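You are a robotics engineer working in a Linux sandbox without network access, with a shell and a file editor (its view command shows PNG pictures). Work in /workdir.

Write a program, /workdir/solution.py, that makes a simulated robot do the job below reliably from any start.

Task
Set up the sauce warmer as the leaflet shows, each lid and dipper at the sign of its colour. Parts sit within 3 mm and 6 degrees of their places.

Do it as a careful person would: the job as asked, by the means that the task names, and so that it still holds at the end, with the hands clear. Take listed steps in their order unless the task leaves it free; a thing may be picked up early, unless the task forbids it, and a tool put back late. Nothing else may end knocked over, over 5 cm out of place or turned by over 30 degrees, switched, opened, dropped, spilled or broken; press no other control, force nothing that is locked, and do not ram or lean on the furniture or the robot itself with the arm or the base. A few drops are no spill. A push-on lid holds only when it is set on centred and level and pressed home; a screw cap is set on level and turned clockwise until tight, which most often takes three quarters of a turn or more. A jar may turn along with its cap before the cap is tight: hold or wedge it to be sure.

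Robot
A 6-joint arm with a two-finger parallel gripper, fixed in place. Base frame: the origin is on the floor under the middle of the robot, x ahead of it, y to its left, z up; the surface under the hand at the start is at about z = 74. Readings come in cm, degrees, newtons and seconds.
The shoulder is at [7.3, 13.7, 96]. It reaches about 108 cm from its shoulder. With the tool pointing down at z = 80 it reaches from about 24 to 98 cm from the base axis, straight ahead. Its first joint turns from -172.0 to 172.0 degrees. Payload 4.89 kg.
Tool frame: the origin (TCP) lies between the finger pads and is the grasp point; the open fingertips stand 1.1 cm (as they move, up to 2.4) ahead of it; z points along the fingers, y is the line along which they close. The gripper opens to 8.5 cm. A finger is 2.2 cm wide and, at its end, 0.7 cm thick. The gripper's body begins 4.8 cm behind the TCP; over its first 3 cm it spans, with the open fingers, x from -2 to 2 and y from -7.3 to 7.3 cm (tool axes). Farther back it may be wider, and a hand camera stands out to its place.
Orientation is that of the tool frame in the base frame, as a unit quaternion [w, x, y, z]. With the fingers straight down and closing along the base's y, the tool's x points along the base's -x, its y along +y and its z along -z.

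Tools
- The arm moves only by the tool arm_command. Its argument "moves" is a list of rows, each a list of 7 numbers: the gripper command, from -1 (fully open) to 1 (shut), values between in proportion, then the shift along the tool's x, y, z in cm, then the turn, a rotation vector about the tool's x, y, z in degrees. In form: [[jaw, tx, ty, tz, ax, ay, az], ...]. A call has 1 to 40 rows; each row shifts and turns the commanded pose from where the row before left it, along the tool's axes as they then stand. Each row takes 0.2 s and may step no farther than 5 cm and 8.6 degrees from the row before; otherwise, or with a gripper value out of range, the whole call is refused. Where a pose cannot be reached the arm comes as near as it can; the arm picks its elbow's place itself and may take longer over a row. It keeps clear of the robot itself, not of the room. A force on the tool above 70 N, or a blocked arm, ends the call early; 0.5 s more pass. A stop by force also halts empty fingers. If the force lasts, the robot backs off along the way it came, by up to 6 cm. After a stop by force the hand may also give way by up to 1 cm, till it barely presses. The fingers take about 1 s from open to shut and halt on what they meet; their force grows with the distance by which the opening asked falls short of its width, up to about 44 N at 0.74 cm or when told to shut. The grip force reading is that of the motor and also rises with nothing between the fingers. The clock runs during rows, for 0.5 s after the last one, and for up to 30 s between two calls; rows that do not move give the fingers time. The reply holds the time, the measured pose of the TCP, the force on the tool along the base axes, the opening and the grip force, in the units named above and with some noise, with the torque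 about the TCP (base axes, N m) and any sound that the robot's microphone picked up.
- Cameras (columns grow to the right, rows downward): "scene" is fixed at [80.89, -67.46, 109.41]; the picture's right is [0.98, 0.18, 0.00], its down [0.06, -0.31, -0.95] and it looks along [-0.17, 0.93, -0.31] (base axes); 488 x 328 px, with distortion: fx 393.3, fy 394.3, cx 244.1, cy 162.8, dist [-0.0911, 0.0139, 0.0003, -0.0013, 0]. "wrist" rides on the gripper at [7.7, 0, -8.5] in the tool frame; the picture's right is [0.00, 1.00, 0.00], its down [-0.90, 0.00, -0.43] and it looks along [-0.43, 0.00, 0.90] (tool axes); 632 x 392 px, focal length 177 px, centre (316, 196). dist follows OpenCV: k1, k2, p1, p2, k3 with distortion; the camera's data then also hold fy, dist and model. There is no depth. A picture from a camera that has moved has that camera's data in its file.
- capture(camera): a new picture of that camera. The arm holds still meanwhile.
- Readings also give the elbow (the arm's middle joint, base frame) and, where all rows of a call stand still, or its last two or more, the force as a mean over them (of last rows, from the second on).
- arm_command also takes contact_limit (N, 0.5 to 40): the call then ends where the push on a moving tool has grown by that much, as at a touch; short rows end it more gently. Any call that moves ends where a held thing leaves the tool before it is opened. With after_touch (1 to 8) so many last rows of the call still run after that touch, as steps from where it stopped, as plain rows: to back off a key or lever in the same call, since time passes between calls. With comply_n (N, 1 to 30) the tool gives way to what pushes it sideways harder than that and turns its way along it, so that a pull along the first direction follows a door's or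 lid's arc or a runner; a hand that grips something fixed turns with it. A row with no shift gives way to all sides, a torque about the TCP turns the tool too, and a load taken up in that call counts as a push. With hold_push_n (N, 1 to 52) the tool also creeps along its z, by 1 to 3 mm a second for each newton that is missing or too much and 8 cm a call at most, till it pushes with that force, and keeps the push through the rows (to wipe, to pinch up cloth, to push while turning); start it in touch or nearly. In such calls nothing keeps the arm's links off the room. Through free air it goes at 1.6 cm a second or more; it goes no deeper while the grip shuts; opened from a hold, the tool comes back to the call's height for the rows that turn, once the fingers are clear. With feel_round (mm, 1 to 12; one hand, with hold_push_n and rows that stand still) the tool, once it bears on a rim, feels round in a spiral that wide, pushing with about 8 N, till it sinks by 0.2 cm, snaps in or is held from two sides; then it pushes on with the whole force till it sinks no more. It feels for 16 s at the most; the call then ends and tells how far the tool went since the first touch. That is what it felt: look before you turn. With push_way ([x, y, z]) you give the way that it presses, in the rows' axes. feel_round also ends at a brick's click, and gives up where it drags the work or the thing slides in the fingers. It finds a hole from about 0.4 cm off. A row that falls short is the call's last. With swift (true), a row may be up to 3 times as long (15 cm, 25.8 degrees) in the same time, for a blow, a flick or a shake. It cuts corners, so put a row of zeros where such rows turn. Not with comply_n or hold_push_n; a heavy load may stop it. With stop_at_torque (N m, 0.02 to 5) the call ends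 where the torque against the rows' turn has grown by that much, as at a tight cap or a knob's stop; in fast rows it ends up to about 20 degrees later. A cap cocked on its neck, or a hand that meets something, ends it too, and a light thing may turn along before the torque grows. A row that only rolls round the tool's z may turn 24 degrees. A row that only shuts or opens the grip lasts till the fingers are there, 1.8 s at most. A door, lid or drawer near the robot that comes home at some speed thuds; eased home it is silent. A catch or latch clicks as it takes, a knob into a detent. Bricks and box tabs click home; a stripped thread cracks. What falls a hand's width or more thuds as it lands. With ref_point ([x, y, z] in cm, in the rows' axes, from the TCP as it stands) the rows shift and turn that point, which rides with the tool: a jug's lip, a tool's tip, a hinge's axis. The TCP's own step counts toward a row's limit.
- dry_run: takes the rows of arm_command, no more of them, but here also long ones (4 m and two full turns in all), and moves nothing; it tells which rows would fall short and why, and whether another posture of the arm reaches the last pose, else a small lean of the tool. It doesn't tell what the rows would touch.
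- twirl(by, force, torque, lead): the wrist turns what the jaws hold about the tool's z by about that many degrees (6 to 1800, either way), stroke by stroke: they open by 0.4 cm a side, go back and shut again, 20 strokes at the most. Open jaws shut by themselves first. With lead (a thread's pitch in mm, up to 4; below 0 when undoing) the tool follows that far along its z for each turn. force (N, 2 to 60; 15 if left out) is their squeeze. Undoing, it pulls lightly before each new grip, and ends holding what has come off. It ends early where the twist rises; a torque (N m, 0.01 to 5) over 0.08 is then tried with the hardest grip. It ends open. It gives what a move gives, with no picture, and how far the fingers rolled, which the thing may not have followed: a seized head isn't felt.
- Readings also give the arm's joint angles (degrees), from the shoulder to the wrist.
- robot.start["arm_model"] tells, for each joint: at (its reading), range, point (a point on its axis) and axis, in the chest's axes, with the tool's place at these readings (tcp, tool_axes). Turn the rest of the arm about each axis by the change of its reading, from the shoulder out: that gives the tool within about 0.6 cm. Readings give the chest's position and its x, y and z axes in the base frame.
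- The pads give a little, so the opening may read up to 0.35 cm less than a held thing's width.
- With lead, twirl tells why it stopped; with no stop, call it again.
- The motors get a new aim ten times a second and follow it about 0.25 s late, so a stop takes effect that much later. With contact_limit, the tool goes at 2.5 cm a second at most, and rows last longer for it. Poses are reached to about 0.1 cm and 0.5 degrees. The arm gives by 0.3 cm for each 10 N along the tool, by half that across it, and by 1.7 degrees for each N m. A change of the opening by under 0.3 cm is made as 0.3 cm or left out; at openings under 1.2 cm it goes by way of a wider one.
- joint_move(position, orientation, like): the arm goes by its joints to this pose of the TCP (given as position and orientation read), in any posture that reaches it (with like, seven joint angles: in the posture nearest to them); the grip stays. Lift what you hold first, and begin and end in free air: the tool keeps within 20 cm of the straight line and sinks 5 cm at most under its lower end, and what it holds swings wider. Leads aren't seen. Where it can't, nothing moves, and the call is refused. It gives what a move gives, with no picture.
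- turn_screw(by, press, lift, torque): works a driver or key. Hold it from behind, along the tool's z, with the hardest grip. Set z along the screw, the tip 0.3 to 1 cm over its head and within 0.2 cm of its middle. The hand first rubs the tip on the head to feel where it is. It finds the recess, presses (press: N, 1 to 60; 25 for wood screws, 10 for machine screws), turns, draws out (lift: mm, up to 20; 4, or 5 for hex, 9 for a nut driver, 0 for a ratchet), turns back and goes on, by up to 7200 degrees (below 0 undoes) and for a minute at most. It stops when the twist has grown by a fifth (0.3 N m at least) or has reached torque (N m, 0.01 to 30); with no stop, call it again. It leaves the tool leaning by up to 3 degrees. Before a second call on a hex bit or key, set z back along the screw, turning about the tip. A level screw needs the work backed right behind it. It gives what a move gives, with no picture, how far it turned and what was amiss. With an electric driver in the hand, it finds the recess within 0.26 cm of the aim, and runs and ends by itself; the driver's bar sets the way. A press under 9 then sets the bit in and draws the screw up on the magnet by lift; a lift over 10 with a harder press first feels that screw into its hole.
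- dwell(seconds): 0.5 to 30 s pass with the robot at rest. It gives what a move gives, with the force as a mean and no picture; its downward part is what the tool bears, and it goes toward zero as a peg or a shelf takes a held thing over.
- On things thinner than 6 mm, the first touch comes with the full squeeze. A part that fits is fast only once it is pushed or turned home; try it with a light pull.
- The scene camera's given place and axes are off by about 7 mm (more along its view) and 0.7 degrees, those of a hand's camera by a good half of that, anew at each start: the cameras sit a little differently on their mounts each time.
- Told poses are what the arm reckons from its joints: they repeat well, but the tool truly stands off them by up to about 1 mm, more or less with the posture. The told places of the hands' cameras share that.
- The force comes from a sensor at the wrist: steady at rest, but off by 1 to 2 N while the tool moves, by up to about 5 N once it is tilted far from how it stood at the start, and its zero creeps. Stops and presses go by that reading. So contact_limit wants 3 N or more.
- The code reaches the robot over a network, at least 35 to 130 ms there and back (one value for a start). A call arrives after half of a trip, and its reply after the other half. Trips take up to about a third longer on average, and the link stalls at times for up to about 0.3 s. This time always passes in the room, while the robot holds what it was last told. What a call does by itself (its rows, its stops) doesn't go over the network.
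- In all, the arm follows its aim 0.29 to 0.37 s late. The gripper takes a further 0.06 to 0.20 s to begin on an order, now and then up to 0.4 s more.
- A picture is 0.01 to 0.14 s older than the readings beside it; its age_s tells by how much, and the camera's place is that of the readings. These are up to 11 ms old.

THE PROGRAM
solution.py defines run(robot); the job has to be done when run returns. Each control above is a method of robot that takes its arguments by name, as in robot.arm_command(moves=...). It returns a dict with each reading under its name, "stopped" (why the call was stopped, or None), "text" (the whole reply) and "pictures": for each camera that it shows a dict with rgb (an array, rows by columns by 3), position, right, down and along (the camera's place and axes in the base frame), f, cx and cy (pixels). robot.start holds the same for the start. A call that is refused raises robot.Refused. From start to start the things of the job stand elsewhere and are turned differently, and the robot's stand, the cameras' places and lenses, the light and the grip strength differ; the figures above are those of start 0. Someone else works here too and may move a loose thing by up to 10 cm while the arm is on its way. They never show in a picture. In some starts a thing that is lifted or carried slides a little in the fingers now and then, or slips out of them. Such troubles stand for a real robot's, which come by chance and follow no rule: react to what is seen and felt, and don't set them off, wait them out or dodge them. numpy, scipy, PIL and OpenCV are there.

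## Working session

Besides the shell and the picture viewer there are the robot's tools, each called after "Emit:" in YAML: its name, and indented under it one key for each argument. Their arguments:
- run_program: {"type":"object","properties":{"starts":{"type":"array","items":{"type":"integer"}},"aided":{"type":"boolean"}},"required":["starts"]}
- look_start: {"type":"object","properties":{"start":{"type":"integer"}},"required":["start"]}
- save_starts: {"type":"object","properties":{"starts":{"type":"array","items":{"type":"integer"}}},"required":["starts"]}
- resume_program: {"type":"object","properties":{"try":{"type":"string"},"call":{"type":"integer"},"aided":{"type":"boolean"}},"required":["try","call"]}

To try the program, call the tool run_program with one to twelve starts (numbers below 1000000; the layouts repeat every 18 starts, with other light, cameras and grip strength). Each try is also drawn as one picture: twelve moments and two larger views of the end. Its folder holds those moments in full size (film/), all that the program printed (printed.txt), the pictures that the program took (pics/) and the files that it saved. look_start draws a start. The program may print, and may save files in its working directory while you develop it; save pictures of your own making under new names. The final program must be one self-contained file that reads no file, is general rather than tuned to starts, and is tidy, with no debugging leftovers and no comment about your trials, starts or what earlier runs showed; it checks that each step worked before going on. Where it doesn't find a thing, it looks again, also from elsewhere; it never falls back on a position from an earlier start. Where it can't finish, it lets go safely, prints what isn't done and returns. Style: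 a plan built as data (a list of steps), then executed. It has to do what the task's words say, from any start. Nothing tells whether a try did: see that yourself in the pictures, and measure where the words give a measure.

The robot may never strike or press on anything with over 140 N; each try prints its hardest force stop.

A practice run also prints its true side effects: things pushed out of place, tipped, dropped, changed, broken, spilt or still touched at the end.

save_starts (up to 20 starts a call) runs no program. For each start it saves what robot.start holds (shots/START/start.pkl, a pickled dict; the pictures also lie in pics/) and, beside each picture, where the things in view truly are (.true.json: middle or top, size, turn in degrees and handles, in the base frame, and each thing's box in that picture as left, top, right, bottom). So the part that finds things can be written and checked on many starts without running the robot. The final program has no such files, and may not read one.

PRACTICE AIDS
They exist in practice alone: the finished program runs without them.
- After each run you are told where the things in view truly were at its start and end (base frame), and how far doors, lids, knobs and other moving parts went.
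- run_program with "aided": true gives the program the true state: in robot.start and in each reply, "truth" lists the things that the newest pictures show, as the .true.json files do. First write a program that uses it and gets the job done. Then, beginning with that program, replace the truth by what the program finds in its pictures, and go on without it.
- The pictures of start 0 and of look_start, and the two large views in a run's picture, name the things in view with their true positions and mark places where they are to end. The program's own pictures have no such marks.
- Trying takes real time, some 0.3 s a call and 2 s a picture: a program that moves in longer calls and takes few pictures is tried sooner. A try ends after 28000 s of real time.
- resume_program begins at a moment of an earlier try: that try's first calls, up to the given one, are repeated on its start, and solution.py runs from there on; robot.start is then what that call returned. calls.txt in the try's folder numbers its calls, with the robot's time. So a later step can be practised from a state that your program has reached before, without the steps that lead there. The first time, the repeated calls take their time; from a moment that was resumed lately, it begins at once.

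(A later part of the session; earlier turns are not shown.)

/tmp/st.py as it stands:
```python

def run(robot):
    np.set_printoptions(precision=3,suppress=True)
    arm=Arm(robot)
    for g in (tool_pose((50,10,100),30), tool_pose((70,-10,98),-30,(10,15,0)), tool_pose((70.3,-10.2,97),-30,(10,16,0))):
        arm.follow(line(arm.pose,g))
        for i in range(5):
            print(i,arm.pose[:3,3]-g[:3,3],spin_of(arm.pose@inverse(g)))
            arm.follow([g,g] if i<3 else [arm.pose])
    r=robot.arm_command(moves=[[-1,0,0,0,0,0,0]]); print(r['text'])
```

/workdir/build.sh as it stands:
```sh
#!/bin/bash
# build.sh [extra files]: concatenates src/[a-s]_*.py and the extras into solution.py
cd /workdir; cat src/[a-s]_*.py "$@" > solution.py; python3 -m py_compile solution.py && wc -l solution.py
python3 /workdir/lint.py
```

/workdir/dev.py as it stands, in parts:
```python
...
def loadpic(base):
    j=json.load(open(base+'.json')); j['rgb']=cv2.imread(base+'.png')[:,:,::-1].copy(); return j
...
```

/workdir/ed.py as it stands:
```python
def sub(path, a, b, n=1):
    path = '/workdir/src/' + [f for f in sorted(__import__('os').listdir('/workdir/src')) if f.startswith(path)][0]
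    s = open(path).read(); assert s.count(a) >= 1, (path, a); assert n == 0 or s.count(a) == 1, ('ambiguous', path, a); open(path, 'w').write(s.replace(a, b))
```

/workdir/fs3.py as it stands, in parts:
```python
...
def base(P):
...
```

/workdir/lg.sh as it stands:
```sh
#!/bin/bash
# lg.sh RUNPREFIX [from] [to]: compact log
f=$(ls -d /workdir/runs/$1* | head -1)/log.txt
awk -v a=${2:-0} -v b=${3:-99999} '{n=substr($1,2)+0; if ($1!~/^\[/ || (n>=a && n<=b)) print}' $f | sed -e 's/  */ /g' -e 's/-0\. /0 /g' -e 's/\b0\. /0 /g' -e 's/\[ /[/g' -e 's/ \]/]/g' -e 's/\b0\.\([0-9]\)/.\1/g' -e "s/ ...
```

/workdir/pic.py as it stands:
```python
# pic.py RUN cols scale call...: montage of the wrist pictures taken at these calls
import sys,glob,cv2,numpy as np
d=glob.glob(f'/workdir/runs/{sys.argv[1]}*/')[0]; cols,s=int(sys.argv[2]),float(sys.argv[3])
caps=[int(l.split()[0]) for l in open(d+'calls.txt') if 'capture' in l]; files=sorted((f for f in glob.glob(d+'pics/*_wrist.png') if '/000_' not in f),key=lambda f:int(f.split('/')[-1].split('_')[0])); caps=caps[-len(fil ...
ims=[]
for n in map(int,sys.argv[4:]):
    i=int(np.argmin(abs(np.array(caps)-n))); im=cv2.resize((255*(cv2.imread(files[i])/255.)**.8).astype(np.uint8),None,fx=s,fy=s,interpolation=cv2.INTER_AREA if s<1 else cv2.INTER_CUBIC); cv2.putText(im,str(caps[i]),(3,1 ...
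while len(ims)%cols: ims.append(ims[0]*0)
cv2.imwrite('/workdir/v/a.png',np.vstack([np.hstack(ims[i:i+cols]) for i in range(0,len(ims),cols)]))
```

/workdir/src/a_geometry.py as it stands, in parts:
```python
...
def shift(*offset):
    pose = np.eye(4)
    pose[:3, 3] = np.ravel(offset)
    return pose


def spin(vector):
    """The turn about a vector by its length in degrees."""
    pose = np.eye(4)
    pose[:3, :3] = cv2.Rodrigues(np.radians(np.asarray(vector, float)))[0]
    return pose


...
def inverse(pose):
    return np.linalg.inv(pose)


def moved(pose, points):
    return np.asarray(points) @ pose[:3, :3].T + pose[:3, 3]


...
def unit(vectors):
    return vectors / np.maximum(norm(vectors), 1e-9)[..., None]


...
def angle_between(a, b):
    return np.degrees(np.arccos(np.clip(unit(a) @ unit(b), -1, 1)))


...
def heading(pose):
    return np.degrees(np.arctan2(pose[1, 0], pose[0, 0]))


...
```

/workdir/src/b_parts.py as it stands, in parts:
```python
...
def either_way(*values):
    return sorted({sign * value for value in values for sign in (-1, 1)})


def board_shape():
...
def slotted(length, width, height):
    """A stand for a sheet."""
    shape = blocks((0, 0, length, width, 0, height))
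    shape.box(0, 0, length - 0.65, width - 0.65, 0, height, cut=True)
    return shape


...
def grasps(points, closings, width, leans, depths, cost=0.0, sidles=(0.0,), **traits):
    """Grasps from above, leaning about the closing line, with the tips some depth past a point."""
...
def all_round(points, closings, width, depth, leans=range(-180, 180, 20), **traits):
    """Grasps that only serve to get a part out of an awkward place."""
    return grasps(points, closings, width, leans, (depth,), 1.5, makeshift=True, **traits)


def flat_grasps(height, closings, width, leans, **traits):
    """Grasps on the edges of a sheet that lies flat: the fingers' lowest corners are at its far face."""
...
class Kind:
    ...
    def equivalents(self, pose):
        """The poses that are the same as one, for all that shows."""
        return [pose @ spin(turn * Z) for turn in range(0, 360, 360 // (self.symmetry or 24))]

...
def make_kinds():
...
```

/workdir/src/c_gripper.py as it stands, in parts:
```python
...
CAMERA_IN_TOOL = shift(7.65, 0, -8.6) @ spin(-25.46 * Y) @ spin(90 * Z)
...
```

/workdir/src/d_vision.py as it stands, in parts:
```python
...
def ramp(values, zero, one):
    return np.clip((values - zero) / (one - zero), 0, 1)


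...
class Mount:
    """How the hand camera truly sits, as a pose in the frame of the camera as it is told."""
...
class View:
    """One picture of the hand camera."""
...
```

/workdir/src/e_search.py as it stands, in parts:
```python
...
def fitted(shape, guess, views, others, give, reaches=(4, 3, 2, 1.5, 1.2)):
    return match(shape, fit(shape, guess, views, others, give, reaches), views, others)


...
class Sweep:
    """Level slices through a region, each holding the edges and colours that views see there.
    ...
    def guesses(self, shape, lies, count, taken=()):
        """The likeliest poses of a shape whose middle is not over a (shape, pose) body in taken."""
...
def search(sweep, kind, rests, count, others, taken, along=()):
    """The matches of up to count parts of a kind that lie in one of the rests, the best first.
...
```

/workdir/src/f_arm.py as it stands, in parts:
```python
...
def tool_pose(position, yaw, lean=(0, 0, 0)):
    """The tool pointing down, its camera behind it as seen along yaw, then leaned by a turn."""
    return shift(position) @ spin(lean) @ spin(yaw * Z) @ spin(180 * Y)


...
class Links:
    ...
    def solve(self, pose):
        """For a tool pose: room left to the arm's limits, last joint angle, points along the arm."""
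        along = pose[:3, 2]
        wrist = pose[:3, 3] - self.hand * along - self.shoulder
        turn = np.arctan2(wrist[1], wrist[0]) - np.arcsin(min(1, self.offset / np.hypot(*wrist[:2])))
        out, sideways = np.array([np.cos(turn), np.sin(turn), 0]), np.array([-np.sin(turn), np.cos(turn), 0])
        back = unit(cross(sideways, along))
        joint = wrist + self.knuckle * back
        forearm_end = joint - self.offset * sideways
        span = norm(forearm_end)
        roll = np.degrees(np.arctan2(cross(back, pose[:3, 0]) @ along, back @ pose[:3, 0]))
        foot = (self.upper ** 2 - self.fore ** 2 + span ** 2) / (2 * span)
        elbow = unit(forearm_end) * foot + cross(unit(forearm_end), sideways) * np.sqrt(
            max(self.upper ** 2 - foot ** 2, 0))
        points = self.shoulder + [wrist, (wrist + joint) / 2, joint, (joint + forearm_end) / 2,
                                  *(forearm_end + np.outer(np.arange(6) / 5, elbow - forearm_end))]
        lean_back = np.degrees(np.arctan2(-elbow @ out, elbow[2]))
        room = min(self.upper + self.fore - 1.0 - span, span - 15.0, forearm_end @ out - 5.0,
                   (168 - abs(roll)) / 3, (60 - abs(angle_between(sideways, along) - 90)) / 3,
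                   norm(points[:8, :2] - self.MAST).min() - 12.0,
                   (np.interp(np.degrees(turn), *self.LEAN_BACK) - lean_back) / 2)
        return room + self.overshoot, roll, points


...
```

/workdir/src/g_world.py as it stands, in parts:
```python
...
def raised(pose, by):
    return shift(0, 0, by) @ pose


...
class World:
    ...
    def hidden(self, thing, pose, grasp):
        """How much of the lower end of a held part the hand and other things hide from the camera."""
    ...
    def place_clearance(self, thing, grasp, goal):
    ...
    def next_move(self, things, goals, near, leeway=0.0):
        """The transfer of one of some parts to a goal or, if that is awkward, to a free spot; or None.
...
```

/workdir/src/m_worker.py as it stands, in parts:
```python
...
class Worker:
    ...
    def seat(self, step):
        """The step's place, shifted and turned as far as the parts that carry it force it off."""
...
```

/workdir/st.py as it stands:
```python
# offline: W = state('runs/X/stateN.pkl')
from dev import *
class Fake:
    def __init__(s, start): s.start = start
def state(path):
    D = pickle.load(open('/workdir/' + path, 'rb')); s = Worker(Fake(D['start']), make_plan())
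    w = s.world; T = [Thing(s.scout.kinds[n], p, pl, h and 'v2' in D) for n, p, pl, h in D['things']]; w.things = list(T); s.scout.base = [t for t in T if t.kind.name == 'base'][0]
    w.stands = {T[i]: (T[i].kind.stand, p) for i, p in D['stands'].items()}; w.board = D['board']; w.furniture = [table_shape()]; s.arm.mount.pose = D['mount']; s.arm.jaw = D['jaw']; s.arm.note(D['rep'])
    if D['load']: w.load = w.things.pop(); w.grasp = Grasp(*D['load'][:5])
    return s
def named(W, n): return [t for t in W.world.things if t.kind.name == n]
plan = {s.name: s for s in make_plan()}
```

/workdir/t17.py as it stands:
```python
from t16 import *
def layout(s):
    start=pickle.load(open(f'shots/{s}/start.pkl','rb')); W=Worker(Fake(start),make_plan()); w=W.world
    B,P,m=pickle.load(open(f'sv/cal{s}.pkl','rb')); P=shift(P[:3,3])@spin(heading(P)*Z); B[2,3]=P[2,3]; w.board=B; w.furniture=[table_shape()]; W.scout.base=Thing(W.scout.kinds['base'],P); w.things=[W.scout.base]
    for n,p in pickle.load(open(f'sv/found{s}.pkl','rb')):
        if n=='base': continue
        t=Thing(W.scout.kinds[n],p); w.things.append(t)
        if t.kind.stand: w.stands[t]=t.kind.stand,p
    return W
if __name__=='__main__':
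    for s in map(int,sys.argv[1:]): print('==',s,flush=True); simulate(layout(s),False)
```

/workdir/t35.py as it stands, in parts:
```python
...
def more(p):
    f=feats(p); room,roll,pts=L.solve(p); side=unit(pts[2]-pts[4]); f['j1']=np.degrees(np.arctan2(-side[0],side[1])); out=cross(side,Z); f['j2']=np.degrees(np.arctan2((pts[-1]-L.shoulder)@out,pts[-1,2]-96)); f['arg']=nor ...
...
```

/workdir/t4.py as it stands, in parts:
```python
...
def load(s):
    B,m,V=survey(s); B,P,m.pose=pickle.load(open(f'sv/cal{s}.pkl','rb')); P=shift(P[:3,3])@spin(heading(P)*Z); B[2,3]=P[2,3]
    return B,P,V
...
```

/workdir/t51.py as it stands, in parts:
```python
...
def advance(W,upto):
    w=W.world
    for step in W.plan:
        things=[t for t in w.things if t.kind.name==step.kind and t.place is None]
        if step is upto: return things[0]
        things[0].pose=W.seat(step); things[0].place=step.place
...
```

View /workdir/v/a.png

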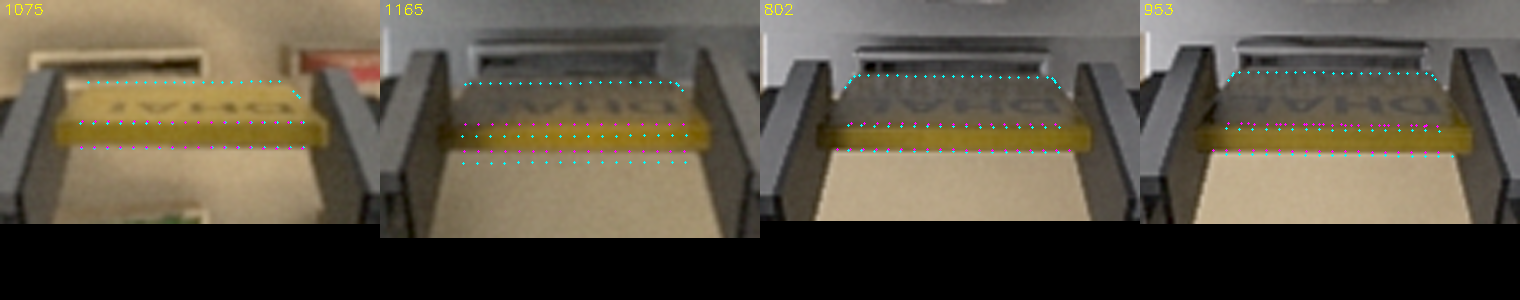

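```bash
cd /workdir; python3 - <<'E'
from ed import sub
sub('b_','''def plate_grasps():''','''def sign_grasps():
    """Seen at a flat angle, a sign's face is a mirror and its foot does not show; such grasps cost more."""
    ends = X, -X
    result = (grasps([(0, 0, 3.4)], ends, 5.2, either_way(*range(0, 100, 12)), (1.4, 0.9))
              + grasps(np.outer((0.8, 2.0, 3.2), Z), ends, 5.2, either_way(*range(45, 181, 15)), (0.3,), cost=0.5)
              + flat_grasps(3.4, ends, 5.2, (35, 48, 60, 90, 115)))
    sights = [abs(unit(moved(grasp.tool, CAMERA_IN_TOOL[:3, 3]))[1]) for grasp in result]
    return ([dataclasses.replace(grasp, cost=grasp.cost + 2 * ramp(sight, 0.38, 0.28))
             for grasp, sight in zip(result, sights)]
            + all_round([(0, 0, 2.2)], (Z, -Z), 4.38, 0.3, either_way(90), grounded=True)
            + all_round([(0, 0, 2.2)], (Y, -Y), 0.5, -0.8, range(-180, 180, 30)))


def plate_grasps():''')
sub('b_','''(on_board,), (90 * X,),
               grasps([(0, 0, 3.4)], both_x, 5.2, either_way(*range(0, 100, 12)), (1.4, 0.9))
               + grasps(np.outer((0.8, 2.0, 3.2), Z), both_x, 5.2, either_way(*range(45, 181, 15)), (0.3,), cost=0.5)
               + flat_grasps(3.4, both_x, 5.2, (35, 48, 60, 90, 115))
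               + all_round([(0, 0, 2.2)], both_z, 4.38, 0.3, either_way(90), grounded=True)
               + all_round([(0, 0, 2.2)], both_y, 0.5, -0.8, range(-180, 180, 30)),
               slotted(6.1, 1.3, 1.25), entry=1.2)
''','''(on_board,), (90 * X,), sign_grasps(),
               slotted(6.1, 1.3, 1.25), entry=1.2)
''')
sub('f_','''        self.opening, self.force = reply["gripper_width"], np.array(reply["ft_force"])
''','''        self.opening = reply["gripper_width"]
''')
E
cat t16.py; cat > t82.py <<'E'
from t51 import *
print([round(g.cost,1) for g in make_kinds()['red sign'].grasps[:34:2]])
for s in map(int,sys.argv[1:]):
    L=f'{s}:'
    for c in ('yellow','green','red'):
        W=layout(s); step=[x for x in W.plan if x.name==c+' sign'][0]; t=advance(W,step); w=W.world
        T=w.next_move([t],t.kind.equivalents(W.seat(step)),tool_pose(t.middle+25*Z,heading(w.board)+90)); tool=T.goal@T.grasp.tool
        L+=f" c{T.cost:.1f} lean {angle_between(tool[:3,2],-Z):.0f} {'in' if (inverse(W.scout.base.pose)@tool)[1,0]>0 else 'out'};"
    print(L,flush=True)
E
(python3 t82.py 0 1 2 3 4 5 6 7 8 > /tmp/a1.txt & python3 t82.py 9 10 11 12 13 14 15 16 17 > /tmp/a2.txt; wait); cat /tmp/a1.txt /tmp/a2.txt
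```

```text
from st import *
import time
def describe(W,T,name):
    w=W.world; g=T.grasp; a,b=T.source@g.tool,T.goal@g.tool; up=T.thing.kind.entry+.5
    cam=moved(inverse(W.scout.base.pose),moved(b,CAMERA_IN_TOOL[:3,3]))-moved(inverse(W.scout.base.pose),b[:3,3])
    return f"{name:14s} cost {T.cost:.1f} w{g.width} lean {angle_between(a[:3,2],-Z):.0f}/{angle_between(b[:3,2],-Z):.0f} clr {w.pick_clearance(T.thing,g,T.source):.1f}/{w.place_clearance(T.thing,g,T.goal):.1f} hid {w.hidden(T.thing,raised(T.goal,up),g):.2f} cam {cam[:2].round()}"
def simulate(W,verbose=True):
    w=W.world; near=W.arm.pose; bad=[]
    for step in W.plan:
        if W.part_at(step): continue
        for k in range(4):
            t0=time.time(); kind=W.scout.kinds[step.kind]; things=[t for t in w.things if t.kind is kind and t.place is None]; goals=kind.equivalents(W.seat(step))
            T=w.next_move(things,goals,near); direct=T and any(T.goal is g for g in goals)
            if T is None: print(step.name,'NO GRASP'); return
            t1=time.time(); d=describe(W,T,step.name+('' if direct else '*')); g=T.grasp; far=way_in(T.source,g)[0]
            r1=next(w.routes(near,far,g.opening,w.obstacles()),None); w.things.remove(T.thing); w.load,w.grasp=T.thing,g
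            s,e=way_out(kind.shape,T.source,g)[-1],raised(T.goal@g.tool,kind.entry*bool(direct)+2); r2=next(w.routes(s,e,g.width,w.obstacles(),w.carried),None)
            low=[moved(p@w.carried[1],kind.shape.outline)[:,2].min()-75 for p in r2] if r2 else [0]
            if verbose or T.cost>4 or not(r1 and r2) or not direct: print(d,'route',r1 and len(r1),r2 and len(r2),f'h {np.median(low):.0f}/{max(low):.0f} {t1-t0:.1f}s {time.time()-t1:.1f}s')
            w.load=None; w.things.append(T.thing); T.thing.pose=T.goal; near=T.goal@g.tool@shift(0,0,-6)
            if direct: T.thing.place=step.place@inverse(W.seat(step))@T.goal; break
if __name__=='__main__':
    for a in sys.argv[1:]: simulate(state(a))
[np.float64(1.5), np.float64(1.5), np.float64(1.4), np.float64(1.2), np.float64(1.0), np.float64(0.7), np.float64(0.5), np.float64(0.2), np.float64(0.0), np.float64(0.5), np.float64(2.5), np.float64(2.7), np.float64(3.0), np.float64(3.2), np.float64(1.4), np.float64(1.5), np.float64(1.5)]
0: c2.7 lean 12 out; c3.1 lean 12 out; c4.9 lean 24 in;
1: c2.4 lean 12 out; c2.3 lean 12 out; c3.0 lean 12 out;
2: c2.4 lean 12 out; c2.4 lean 12 out; c2.3 lean 12 out;
3: c2.4 lean 12 out; c2.3 lean 12 out; c2.3 lean 12 out;
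4: c2.4 lean 12 out; c2.3 lean 12 out; c2.3 lean 12 out;
5: c2.4 lean 12 out; c2.3 lean 12 out; c2.3 lean 12 out;
6: c2.3 lean 12 out; c2.3 lean 12 out; c2.3 lean 12 out;
7: c2.4 lean 12 out; c2.3 lean 12 out; c2.3 lean 12 out;
8: c2.4 lean 12 out; c2.3 lean 12 out; c2.3 lean 12 out;
[np.float64(1.5), np.float64(1.5), np.float64(1.4), np.float64(1.2), np.float64(1.0), np.float64(0.7), np.float64(0.5), np.float64(0.2), np.float64(0.0), np.float64(0.5), np.float64(2.5), np.float64(2.7), np.float64(3.0), np.float64(3.2), np.float64(1.4), np.float64(1.5), np.float64(1.5)]
9: c2.4 lean 12 out; c2.3 lean 12 out; c2.3 lean 12 out;
10: c2.4 lean 12 out; c2.3 lean 12 out; c3.0 lean 12 out;
11: c2.4 lean 12 out; c2.3 lean 12 out; c2.3 lean 12 out;
12: c2.4 lean 12 out; c2.3 lean 12 out; c2.3 lean 12 out;
13: c2.4 lean 12 out; c2.3 lean 12 out; c2.3 lean 12 out;
14: c2.7 lean 12 out; c2.7 lean 12 out; c2.7 lean 12 out;
15: c2.4 lean 12 out; c2.3 lean 12 out; c2.3 lean 12 out;
16: c2.3 lean 12 out; c2.3 lean 12 out; c2.3 lean 12 out;
17: c2.4 lean 12 out; c2.4 lean 12 out; c2.3 lean 12 out;
```

```bash
cd /workdir; cat > t83.py <<'E'
from t51 import *
W=layout(0); print(W.arm.robot.start['arm_model']['range']); step=[x for x in W.plan if x.name=='red sign'][0]; t=advance(W,step); w=W.world
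for g in t.kind.grasps[:68]:
  for goal in t.kind.equivalents(W.seat(step))[:1]:
    tool=goal@g.tool; c=w.place_clearance(t,g,goal); room,roll,_=w.links.solve(tool); T=inverse(W.scout.base.pose)@tool
    if angle_between(tool[:3,2],-Z)<50 and T[1,2]>0: print(f"c{g.cost:.1f} lean {angle_between(tool[:3,2],-Z):.0f} {'in' if T[1,0]>0 else 'out'} room {room:.1f} roll {roll:.0f} clr {c:.2f} hid {w.hidden(t,raised(goal,1.7),g):.2f}")
E
python3 t83.py
```

```text
[[-170.0, 170.0], [-95.0, 112.0], [0.0, 0.0], [2.0, 164.0], [-66.0, 273.0], [-170.0, 170.0], [-175.0, 175.0]]
c0.5 lean 12 in room 19.2 roll -12 clr 0.57 hid 1.00
c1.5 lean 12 in room 19.2 roll -12 clr 0.76 hid 1.00
c2.5 lean 24 in room 18.5 roll -10 clr 0.69 hid 0.00
c3.2 lean 24 in room 18.5 roll -10 clr 0.86 hid 0.00
c2.7 lean 36 in room 14.2 roll -9 clr 0.57 hid 0.00
c3.4 lean 36 in room 13.9 roll -9 clr 0.86 hid 0.00
c3.0 lean 48 in room 9.2 roll -7 clr -4.58 hid 0.00
c3.7 lean 48 in room 8.8 roll -7 clr -4.67 hid 0.00
c1.0 lean 48 out room -1.7 roll 173 clr -1.00 hid 0.00
c1.7 lean 48 out room -1.7 roll 173 clr -1.00 hid 0.00
c0.7 lean 36 out room -1.1 roll 171 clr -1.00 hid 0.00
c1.4 lean 36 out room -1.1 roll 171 clr -1.00 hid 0.00
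c0.5 lean 24 out room -0.5 roll 170 clr -1.00 hid 0.00
c1.2 lean 24 out room -0.6 roll 170 clr -1.00 hid 0.00
c0.2 lean 12 out room -0.0 roll 168 clr -1.00 hid 0.00
c0.9 lean 12 out room -0.0 roll 168 clr -1.00 hid 0.00
```

```bash
cd /workdir; sed -i 's/(168 - abs(roll))/(173 - abs(roll))/' src/f_arm.py; python3 t82.py 0 | tail -1; echo '{"p":{"plate":1},"n":1,"skip":["candle","pot","lid","dipper","sign"],"seed":1,"at":[0.0,0.1]}' > inject.txt; echo 8 > maxtrouble.txt; ./build.sh src/x_debug.py
```

```text
0: c2.7 lean 12 out; c2.7 lean 12 out; c3.3 lean 12 out;
2511 solution.py
long lines: []
```

Emit:
run_program:
  starts: [43,45]
  aided: true

```text
start 43: the program ran to its end; ended at 671 s after 341 calls; force stops 0; side effects: none; picture: runs/053_start43/film.png
truly, at the start (base frame, cm): warmer base middle [56.3, 14.3, 77.0], turned -46.0 degrees; warming candle middle [34.0, 9.6, 76.1], turned 17.0 degrees; sauce pot middle [14.2, 30.5, 77.6], turned -70.0 degrees; yellow knob lid middle [81.9, -17.7, 76.6], turned 86.0 degrees; yellow dipper middle [83.3, -3.8, 82.0], turned -91.0 degrees; yellow dhal sign middle [62.7, -19.8, 77.2], turned -46.0 degrees; warming candle middle [38.4, -0.5, 76.1], turned -129.0 degrees; sauce pot middle [21.7, 40.8, 77.6], turned 22.0 degrees; green knob lid middle [94.0, -8.1, 76.3], turned -61.0 degrees; green dipper middle [68.6, -9.0, 82.0], turned -79.0 degrees; green chutney sign middle [66.7, -16.0, 77.2], turned -46.0 degrees; warming candle middle [49.1, -7.5, 76.1], turned 70.0 degrees; sauce pot middle [29.3, 51.8, 77.2], turned 163.0 degrees; red knob lid middle [69.0, -32.6, 76.6], turned -140.0 degrees; red dipper middle [74.1, -3.8, 82.0], turned -136.0 degrees; red sambal sign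 middle [56.5, -13.3, 77.2], turned -46.0 degrees
truly, at the end (base frame, cm): warmer base middle [56.3, 14.3, 77.0], turned -46.0 degrees; warming candle middle [34.0, 9.6, 76.1], turned 17.0 degrees; sauce pot middle [14.2, 30.5, 77.6], turned -70.0 degrees; yellow knob lid middle [81.9, -17.7, 76.6], turned 86.0 degrees; yellow dipper middle [83.3, -3.8, 82.0], turned -91.0 degrees; yellow dhal sign middle [62.7, -19.8, 77.2], turned -46.0 degrees; warming candle middle [38.4, -0.5, 76.1], turned -129.0 degrees; sauce pot middle [21.7, 40.8, 77.6], turned 22.0 degrees; green knob lid middle [94.0, -8.1, 76.3], turned -61.0 degrees; green dipper middle [68.6, -9.0, 82.0], turned -79.0 degrees; green chutney sign middle [66.7, -16.0, 77.2], turned -46.0 degrees; warming candle middle [49.1, -7.5, 76.1], turned 70.0 degrees; sauce pot middle [29.3, 51.8, 77.2], turned 163.0 degrees; red knob lid middle [69.0, -32.6, 76.6], turned -140.0 degrees; red dipper middle [74.1, -3.8, 82.0], turned -136.0 degrees; red sambal sign middle [56.5, -13.3, 77.2], turned -46.0 degrees
top plate: the arm was stopped on its way: test drop
the warmer is set up

start 45: the program ran to its end; ended at 490 s after 239 calls; force stops 0; side effects: none; picture: runs/053_start45/film.png
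truly, at the start (base frame, cm): warmer base middle [63.8, 27.9, 77.0], turned -45.0 degrees; warming candle middle [43.2, 16.4, 76.1], turned 130.0 degrees; sauce pot middle [17.3, 42.8, 77.6], turned -55.0 degrees; yellow knob lid middle [93.1, -2.8, 76.6], turned -92.0 degrees; yellow dipper middle [100.7, 20.9, 75.7], turned -42.0 degrees; yellow dhal sign middle [70.9, -6.0, 77.2], turned -45.0 degrees; warming candle middle [48.3, 22.3, 76.1], turned -48.0 degrees; sauce pot middle [31.8, 50.8, 77.6], turned -45.0 degrees; green knob lid middle [101.0, 8.1, 76.2], turned 101.0 degrees; green dipper middle [78.9, 0.5, 82.0], turned -17.0 degrees; green chutney sign middle [74.8, -2.2, 77.2], turned -45.0 degrees; warming candle middle [66.1, -9.5, 75.7], turned -25.0 degrees; sauce pot middle [44.8, 63.2, 77.4], turned -78.0 degrees; red knob lid middle [81.5, -15.2, 76.6], turned 8.0 degrees; red dipper middle [83.8, 9.7, 82.0], turned 8.0 degrees; red sambal sign middle [64.5, 0.3, 77.2], turned -45.0 degrees
truly, at the end (base frame, cm): warmer base middle [63.8, 27.9, 77.0], turned -45.0 degrees; warming candle middle [43.2, 16.4, 76.1], turned 130.0 degrees; sauce pot middle [17.3, 42.8, 77.6], turned -55.0 degrees; yellow knob lid middle [93.1, -2.8, 76.6], turned -92.0 degrees; yellow dipper middle [100.7, 20.9, 75.7], turned -42.0 degrees; yellow dhal sign middle [70.9, -6.0, 77.2], turned -45.0 degrees; warming candle middle [48.3, 22.3, 76.1], turned -48.0 degrees; sauce pot middle [31.8, 50.8, 77.6], turned -45.0 degrees; green knob lid middle [101.0, 8.1, 76.2], turned 101.0 degrees; green dipper middle [78.9, 0.5, 82.0], turned -17.0 degrees; green chutney sign middle [74.8, -2.2, 77.2], turned -45.0 degrees; warming candle middle [66.1, -9.5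, 75.7], turned -25.0 degrees; sauce pot middle [44.8, 63.2, 77.4], turned -78.0 degrees; red knob lid middle [81.5, -15.2, 76.6], turned 8.0 degrees; red dipper middle [83.8, 9.7, 82.0], turned 8.0 degrees; red sambal sign middle [64.5, 0.3, 77.2], turned -45.0 degrees
top plate: the arm was stopped on its way: test drop
the warmer is set up
```

```bash
cd /workdir; for s in 43 45; do ./lg.sh 053_start$s | grep -A70 "top plate: pick" | grep -v "DRY" | cut -c1-200 | head -70; echo; done
```

```text
[162] top plate: pick at [-50.7 0 1.8] tilt 0 cost 3.0 w1.45 lean 43/43 clr .7/3.0 hid .3
[171] SLID w1.40 e0.82 c1.0 s0.2 [-.05 -.02 .34] [-.4 .7 -.1] 
[173] INJECT top plate [-48.6 -3.3 14.7]
[174] TROUBLE the arm was stopped on its way: test drop [-48.6 -3.3 14.7]
[188] cands ['e0.78 c1.0 s2.1 [-25.2 6.5 2.] t0']
[197] cands ['e0.75 c1.0 s1.7 [-25.2 6.5 2.] t0']
[197] examine base True e0.75 c1.0 s1.7 [-.02 -.01 0] [0 0 0.] | true [-.12 -.01 -.22] tilt 0
[197] found again base [-25.2 6.5 2.] -> [-25.2 6.5 2.] tilt 0
[209] search plate 3 ['e0.94 c1.0 s1.5'] 3s
[209] cands ['e0.94 c1.0 s1.5 [-50.1 -3. 1.8] t0']
[218] cands ['e0.94 c1.0 s1.5 [-50.1 -3. 1.8] t0']
[218] examine plate True e0.94 c1.0 s1.5 [-.03 .01 -.02] [0 0 .1] 
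[218] LEFT pot e0.07 c1.0 s1.4
[218] found again plate [-48.1 .6 14.] -> [-50.1 -3. 1.8] tilt 0
[240] SITS panel True [-.02 -.04 -.02] [0 -.1 0] 
[240] SITS panel True [-.03 .06 -.04] [.2 -.5 -.4] 
[252] search pot 7 [] 3s
[252] search pot 10 [] 8s
[252] cands []
[264] search pot 7 ['e0.85 c1.0 s0.8'] 5s
[264] cands ['e0.85 c1.0 s0.8 [-71. 13.1 2.3] t14']
[273] cands ['e0.84 c1.0 s1.5 [-71. 13. 2.4] t14']
[273] examine pot True e0.84 c1.0 s1.5 [.07 0 .04] [0 -.2 2.6] | true [-.12 -.06 -.26] tilt 13
[273] found again pot [-61.4 -18.5 3.2] -> [-71. 13. 2.4] tilt 14
[273] top plate: pick at [-50.1 -3. 1.8] tilt 0 cost 3.8 w1.45 lean 0/0 clr .9/1.0 hid .2
[283] hold w1.56 e0.82 c1.0 s0.4 [-.05 .18 .02] [1.4 .6 -.1] 
[286] SLID w1.56 e0.82 c1.0 s0.4 [.03 .01 .02] [-.1 0 .1] 
[299] cands ['e0.94 c1.0 s1.5 [-50.6 .1 1.8] t0']
[299] examine plate True e0.94 c1.0 s1.5 [-.13 .03 -.12] [-.3 0 .2] 
[299] top plate: pick at [-50.6 .1 1.8] tilt 0 cost 3.2 w1.45 lean 43/43 clr .7/3.0 hid .3
[308] SLID w1.40 e0.91 c1.0 s0.2 [.03 0 .31] [.4 0 .3] 
[311] SLID w1.40 e0.82 c1.0 s0.2 [.23 -.11 -.09] [-.7 -.6 -.7] 
[311] refit panel True e0.00 c1.0 s0.0 [0 0 -0.] [0 0 0.]
[313] hold w1.40 e0.81 c1.0 s0.2 [0 .07 0] [.1 -.1 .1] 
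[313] refit panel True e0.00 c1.0 s0.0 [0 0 0.] [0 0 -0.]
[314] home True [-.03 -.03 -.04] stopped
[317] SITS plate True [.01 .05 -.06] [-.2 .1 0] 
[339] SITS plate True [.02 .11 -.1] [-.1 .1 -.2] 
[341] END 645s real, cpu 127s, clock 670.9

[89] top plate: pick at [-25.4 0 1.8] tilt 0 cost 3.0 w1.45 lean 43/43 clr .7/3.0 hid .3
[98] SLID w1.40 e0.82 c1.0 s0.2 [.01 .07 .32] [-.5 -.1 -.3] 
[100] INJECT top plate [-23.4 -3.2 14.7]
[101] TROUBLE the arm was stopped on its way: test drop [-23.4 -3.2 14.7]
[115] search base 1 ['e0.67 c1.0 s2.1'] 5s
[115] cands ['e0.67 c1.0 s2.1 [0 6.5 2.] t0', 'e0.67 c1.0 s2.1 [0 6.5 2.] t0']
[124] search base 1 ['e0.64 c1.0 s1.7'] 5s
[124] cands ['e0.65 c1.0 s1.7 [0 6.5 2.] t0', 'e0.64 c1.0 s1.7 [.1 6.5 2.] t0']
[124] examine base True e0.65 c1.0 s1.7 [-.02 .01 0] [0 0 .1] | true [.07 .08 -.19] tilt 0
[124] found again base [0 6.5 2.] -> [0 6.5 2.] tilt 0
[136] search plate 3 ['e0.85 c1.0 s1.4'] 2s
[136] cands ['e0.86 c1.0 s1.4 [-24.2 -3.2 1.1] t11']
[145] cands ['e0.79 c1.0 s1.5 [-24.2 -3.2 1.1] t12']
[145] examine plate True e0.79 c1.0 s1.5 [-.03 0 0] [.8 .2 .1] 
[145] found again plate [-22.8 .6 14.1] -> [-24.2 -3.2 1.1] tilt 12
[167] SITS panel True [0 -.04 .01] [-.2 -.4 .1] 
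[167] refit panel True e0.64 c1.0 s2.0 [-.03 .09 -.04] [.1 .6 -.4]
[167] SITS panel True [-.05 .05 -.05] [.4 .4 -.4] 
[167] top plate: pick at [-24.2 -3.2 1.1] tilt 12 cost 5.7 w1.45 lean 12/0 clr .5/1.0 hid .2
[177] hold w1.56 e0.74 c1.0 s0.4 [.06 .1 .13] [-.2 .7 -.3] 
[180] SLID w1.56 e0.77 c1.0 s0.4 [-.01 .03 0] [-.1 0 .1] 
[193] cands ['e0.89 c1.0 s1.5 [-25.4 .1 1.7] t0']
[193] examine plate True e0.89 c1.0 s1.5 [-.08 -.01 -.13] [.1 -.4 .1] 
[193] top plate: pick at [-25.4 .1 1.7] tilt 0 cost 3.3 w1.45 lean 43/43 clr .6/3.0 hid .3
[202] SLID w1.40 e0.81 c1.0 s0.2 [-.05 .01 .33] [.2 .3 .2] 
[205] hold w1.40 e0.59 c1.0 s0.2 [.01 -.05 .07] [.1 .2 .2] 
[205] refit panel True e0.00 c1.0 s0.0 [0 0 0.] [0 0 -0.]
[207] hold w1.40 e0.62 c1.0 s0.2 [.01 .03 -.02] [0 .1 -.5] 
[207] refit panel True e0.00 c1.0 s0.0 [0 0 0.] [0 0 -0.]
[212] home True [.02 .05 -.18] stopped
[215] SITS plate True [.02 -.01 -.06] [.1 .3 .1] 
[237] SITS plate True [.04 -.01 -.12] [-.2 0 .2] 
[239] END 492s real, cpu 97s, clock 489.9
```

```bash
cd /workdir; ./lg.sh 053_start43 | head -12 | cut -c1-200; grep -h "\] board" runs/0[3-5]*/log.txt | wc -l; python3 - <<'E'
import glob,re,numpy as np
for f in sorted(glob.glob('/workdir/runs/0[3-5]*/log.txt')):
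    for l in open(f):
        if '] board' in l:
            v=[np.array(x.split(),float) for x in re.findall(r'\[([^\]]*)\]',l)]; yaw=float(re.search(r'\] (-?[\d.]+) mount',l)[1]); d=v[4]-v[1]; c,s=np.cos(np.radians(yaw)),np.sin(np.radians(yaw))
            print(f.split('/')[3][:3]+'_'+f.split('/')[3][9:],int(v[0][0]),np.round([c*d[0]+s*d[1],-s*d[0]+c*d[1]],1),end='; ')
E
python3 pic.py 053_start43 3 0.8 3 6 9
```

```text
[51] search pot 3 [] 4s
[51] search pot 7 [] 6s
[96] search pot 3 [] 9s
[96] search pot 7 ['e0.34 c1.0 s0.9'] 12s
[126] board [69.14 -8.47 75.24] -46.2 mount [0 .16 -.14] [.2 .1 .05] base [56.39 14.23 75.24] [0 0 0.]
[126] left panel: pick at [-4.4 10.8 4.6] tilt 0 cost .1 w0.5 lean 0/0 clr 1.7/3.0 hid .0
[134] hold w0.48 e0.39 c1.0 s0.7 [.01 0 0] [0 .3 0] | true [-.09 -12.78 -4.23] tilt 0
[137] hold w0.48 e0.35 c1.0 s0.7 [0 0 0.] [0 0 0.] | true [34.69 -7.51 -6.16] tilt 0
[139] hold w0.48 e0.32 c1.0 s0.6 [0 0 0.] [0 0 -0.] | true [34.68 -7.56 -4.79] tilt 0
[140] home True [-.06 .08 -.09] stopped
[143] SITS panel True [0 -.05 -.01] [.2 .1 -.9] | true [34.67 -7.5 -2.03] tilt 0 inbase [20.82 -8.49 4.6]
[143] right panel: pick at [-4.4 -2. 4.6] tilt 0 cost 1.0 w0.5 lean 15/15 clr 1.3/3.0 hid .0
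43
031_0 51 [-2.7  2.7]; 031_4 51 [0.  6.5]; 033_19 51 [0.  6.5]; 033_28 51 [-0.1  6.5]; 033_32 52 [-3.8  7.8]; 033_34 51 [0.  6.5]; 035_21 51 [0.  6.5]; 035_24 51 [0.  6.5]; 035_32 51 [-3.8  7.8]; 035_34 51 [-0.   6.5]; 037_20 51 [-1.2  5.9]; 037_27 51 [0.  6.5]; 037_34 51 [0.  6.5]; 037_35 51 [2.1 4.1]; 038_22 51 [0.  6.5]; 038_23 59 [-0.   6.5]; 038_25 51 [-0.   6.5]; 038_26 52 [-0.   6.5]; 038_29 51 [0.  6.5]; 038_30 51 [0.  6.5]; 038_31 51 [-0.   6.5]; 038_33 59 [-0.   6.5]; 039_1 52 [0.  6.5]; 039_6 51 [-0.   6.5]; 040_3 51 [0.  6.5]; 040_8 51 [-0.   6.5]; 041_10 60 [0.  6.5]; 041_2 51 [-1.2  5.9]; 042_7 51 [-0.   6.5]; 043_12 51 [-0.   6.5]; 043_15 59 [-0.   6.5]; 044_13 51 [-0.   6.5]; 044_16 51 [0.  6.5]; 044_5 51 [0.  6.5]; 044_9 51 [-0.1  6.5]; 052_36 51 [-2.8  2.7]; 052_38 51 [-1.2  5.9]; 052_39 51 [0.  6.5]; 052_40 51 [-13.3   6.5]; 052_41 59 [-0.   6.5]; 052_42 51 [-0.   6.5]; 053_43 126 [-25.2   6.5]; 053_45 51 [-0.   6.5]; 
```

View /workdir/v/a.png

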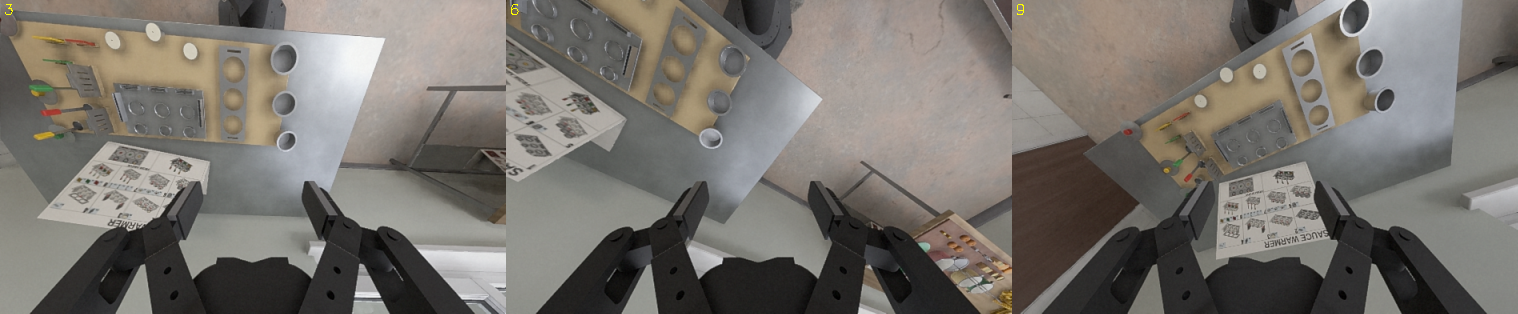

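```bash
cd /workdir; cat > t84.py <<'E'
# board finder on the first views of all runs
from dev import *
import os
seen=set(); shape=board_shape(); part=int(sys.argv[1]); k=0
for d in sorted(glob.glob('runs/0[3-5]*_start*/'),reverse=True):
    s=int(d.split('start')[1][:-1]); files=sorted(f for f in glob.glob(d+'pics/*_wrist.png') if '/000_' not in f)[:3]
    if s in seen or len(files)<3 or int(files[0].split('/')[-1][:3])>6 or not os.path.exists(d+'calls.txt'): continue
    caps=[l for l in open(d+'calls.txt') if 'capture' in l]
    if len(caps)!=len(glob.glob(d+'pics/*_wrist.png'))-os.path.exists(d+'pics/000_wrist.png'): continue
    seen.add(s); k+=1
    if k%2!=part: continue
    V=[View(loadpic(f[:-4]),8.5,Mount()) for f in files]; B=pickle.load(open(f'sv/cal{s%18}.pkl','rb'))[0]
    sweep=Sweep(V,shift(0,0,75),(-60,-110),(120,110),1.0); L=f'{s}:'
    for g in sweep.guesses(shape,[spin(y*Z) for y in range(0,180,2)],5):
        f=fitted(shape,g,V,(),give=(5,5,.1,.1,.1,5),reaches=(6,4,3,2)); o=(inverse(B)@f.pose)[:2,3]; L+=f' ({o[0]:.0f},{o[1]:.0f}) e{f.edges:.2f} c{f.colours:.2f};'
    print(L,flush=True)
E
(python3 t84.py 0 > /tmp/a1.txt & python3 t84.py 1 > /tmp/a2.txt; wait); cat /tmp/a1.txt /tmp/a2.txt
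```

```text
43: (26,0) e0.57 c0.59; (1,0) e0.70 c0.89; (-28,0) e0.54 c0.44; (-58,1) e0.33 c0.24; (-31,-27) e0.40 c0.76;
41: (-2,-1) e0.47 c0.87; (23,-1) e0.41 c0.57; (27,-92) e0.23 c0.80; (-29,-1) e0.45 c0.54; (51,-92) e0.17 c0.64;
39: (0,0) e0.64 c0.87; (23,0) e0.53 c0.60; (13,0) e0.57 c0.68; (-56,1) e0.38 c0.32; (-27,0) e0.46 c0.50;
36: (-0,-0) e0.67 c0.92; (14,-0) e0.55 c0.73; (22,-0) e0.52 c0.69; (-27,-0) e0.59 c0.50; (25,-28) e0.19 c0.52;
9: (-0,-0) e0.55 c0.84; (24,-0) e0.57 c0.63; (14,-0) e0.45 c0.69; (-30,-2) e0.27 c0.33; (25,-17) e0.25 c0.51;
16: (-0,0) e0.54 c0.89; (22,-0) e0.44 c0.67; (20,-94) e0.20 c0.85; (12,0) e0.45 c0.74; (44,-91) e0.17 c0.60;
15: (-0,0) e0.70 c0.90; (22,1) e0.47 c0.59; (-17,0) e0.54 c0.71; (-29,0) e0.54 c0.54; (26,-94) e0.39 c1.00;
7: (1,0) e0.63 c0.92; (26,-0) e0.43 c0.58; (13,0) e0.50 c0.73; (-28,0) e0.52 c0.54; (56,-63) e0.31 c0.14;
10: (0,-0) e0.66 c0.96; (22,-0) e0.43 c0.63; (13,-0) e0.49 c0.73; (42,-3) e0.18 c0.41; (15,27) e0.34 c0.24;
3: (-1,-0) e0.58 c0.90; (13,-0) e0.47 c0.68; (-28,-0) e0.47 c0.53; (22,-0) e0.44 c0.61; (-59,-1) e0.39 c0.33;
1: (-0,0) e0.59 c0.97; (22,0) e0.46 c0.66; (-28,0) e0.54 c0.64; (35,-92) e0.30 c0.81; (-19,-26) e0.17 c0.75;
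31: (0,-0) e0.64 c0.91; (22,-0) e0.51 c0.63; (-27,-0) e0.55 c0.55; (-59,2) e0.20 c0.27; (52,-65) e0.42 c0.09;
29: (-0,1) e0.65 c0.90; (22,1) e0.51 c0.63; (12,1) e0.51 c0.72; (-13,1) e0.56 c0.78; (25,-97) e0.19 c0.85;
25: (0,-1) e0.58 c0.89; (25,-1) e0.46 c0.60; (50,-91) e0.15 c0.72; (14,-1) e0.52 c0.69; (1,-20) e0.20 c0.50;
22: (-0,-0) e0.61 c0.89; (22,-0) e0.38 c0.64; (-26,-0) e0.48 c0.56; (-13,-0) e0.44 c0.73; (28,-95) e0.15 c0.97;
34: (-0,0) e0.73 c0.90; (23,0) e0.57 c0.70; (13,0) e0.57 c0.76; (21,-87) e0.39 c0.95; (-28,0) e0.61 c0.54;
20: (0,-1) e0.58 c0.93; (13,-0) e0.50 c0.73; (-27,-1) e0.48 c0.60; (31,-94) e0.22 c0.81; (27,-0) e0.42 c0.58;
24: (-0,0) e0.69 c0.94; (13,0) e0.55 c0.70; (-27,0) e0.57 c0.60; (22,0) e0.51 c0.63; (52,-64) e0.44 c0.14;
28: (-0,0) e0.59 c0.88; (-28,-0) e0.48 c0.45; (28,-1) e0.21 c0.49; (12,0) e0.48 c0.71; (-0,-19) e0.31 c0.76;
4: (0,-0) e0.74 c0.84; (-25,0) e0.52 c0.44; (24,-0) e0.52 c0.62; (0,-19) e0.28 c0.50; (-27,27) e0.29 c0.28;
45: (0,-1) e0.57 c0.91; (12,-1) e0.49 c0.71; (25,-1) e0.46 c0.59; (-29,-1) e0.48 c0.51; (50,-98) e0.15 c0.82;
42: (1,-1) e0.45 c0.90; (15,-1) e0.35 c0.71; (23,-1) e0.39 c0.64; (-26,-1) e0.34 c0.53; (42,-2) e0.19 c0.44;
40: (13,0) e0.46 c0.78; (22,0) e0.39 c0.68; (1,0) e0.55 c0.95; (39,-113) e0.15 c0.62; (32,-1) e0.29 c0.53;
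38: (-1,-1) e0.46 c0.80; (12,-1) e0.43 c0.65; (22,-1) e0.35 c0.59; (-28,-1) e0.40 c0.47; (-5,-16) e0.11 c0.42;
37: (0,0) e0.64 c0.93; (23,0) e0.45 c0.66; (-27,0) e0.51 c0.55; (13,0) e0.52 c0.74; (30,-88) e0.39 c0.79;
5: (-1,0) e0.51 c0.88; (24,0) e0.43 c0.65; (12,0) e0.42 c0.74; (-31,-0) e0.41 c0.48; (-0,-19) e0.21 c0.55;
13: (0,-0) e0.58 c0.91; (22,-0) e0.46 c0.63; (13,-0) e0.49 c0.71; (50,-92) e0.14 c0.74; (-27,-1) e0.50 c0.61;
12: (1,0) e0.56 c0.86; (22,0) e0.39 c0.62; (-23,0) e0.49 c0.56; (35,-99) e0.33 c1.00; (-5,-13) e0.08 c0.44;
2: (1,-0) e0.63 c0.95; (13,-0) e0.53 c0.72; (23,-0) e0.49 c0.65; (-27,0) e0.49 c0.65; (52,-98) e0.14 c0.76;
8: (0,0) e0.64 c0.87; (13,0) e0.50 c0.73; (23,-1) e0.26 c0.55; (-26,0) e0.50 c0.49; (33,-92) e0.43 c1.00;
6: (-0,-1) e0.68 c0.92; (25,-95) e0.18 c0.83; (13,-1) e0.55 c0.68; (48,-93) e0.14 c0.64; (22,-1) e0.51 c0.61;
33: (0,-0) e0.69 c0.91; (25,-1) e0.48 c0.55; (-8,-0) e0.59 c0.88; (27,-95) e0.19 c0.87; (50,-96) e0.13 c0.71;
30: (0,0) e0.56 c0.82; (23,-2) e0.20 c0.54; (34,-99) e0.30 c1.00; (13,-0) e0.48 c0.69; (-23,-0) e0.43 c0.56;
26: (1,0) e0.59 c0.92; (22,0) e0.47 c0.65; (12,0) e0.51 c0.74; (-6,1) e0.53 c0.86; (55,-97) e0.14 c0.62;
23: (0,-0) e0.59 c0.88; (23,-0) e0.39 c0.63; (14,-0) e0.47 c0.71; (-29,-0) e0.55 c0.51; (30,-96) e0.24 c0.87;
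35: (0,-0) e0.59 c0.99; (13,-0) e0.49 c0.76; (22,-2) e0.21 c0.60; (-55,0) e0.36 c0.45; (-27,-0) e0.51 c0.62;
27: (0,0) e0.63 c0.96; (13,0) e0.50 c0.78; (26,0) e0.50 c0.61; (-29,0) e0.53 c0.53; (-17,0) e0.48 c0.70;
32: (0,-0) e0.42 c0.94; (13,-0) e0.37 c0.73; (23,-0) e0.35 c0.65; (-25,0) e0.32 c0.69; (22,-130) e0.18 c0.70;
21: (0,-0) e0.65 c0.90; (13,-0) e0.49 c0.71; (22,-0) e0.49 c0.62; (52,-100) e0.14 c0.78; (29,-100) e0.23 c0.92;
19: (-0,-0) e0.68 c0.96; (24,-0) e0.56 c0.64; (13,-0) e0.60 c0.75; (-19,-26) e0.21 c0.82; (39,-0) e0.45 c0.47;
0: (-0,-0) e0.64 c0.98; (23,-0) e0.48 c0.71; (13,-0) e0.54 c0.79; (-27,0) e0.53 c0.59; (-49,2) e0.26 c0.33;
```

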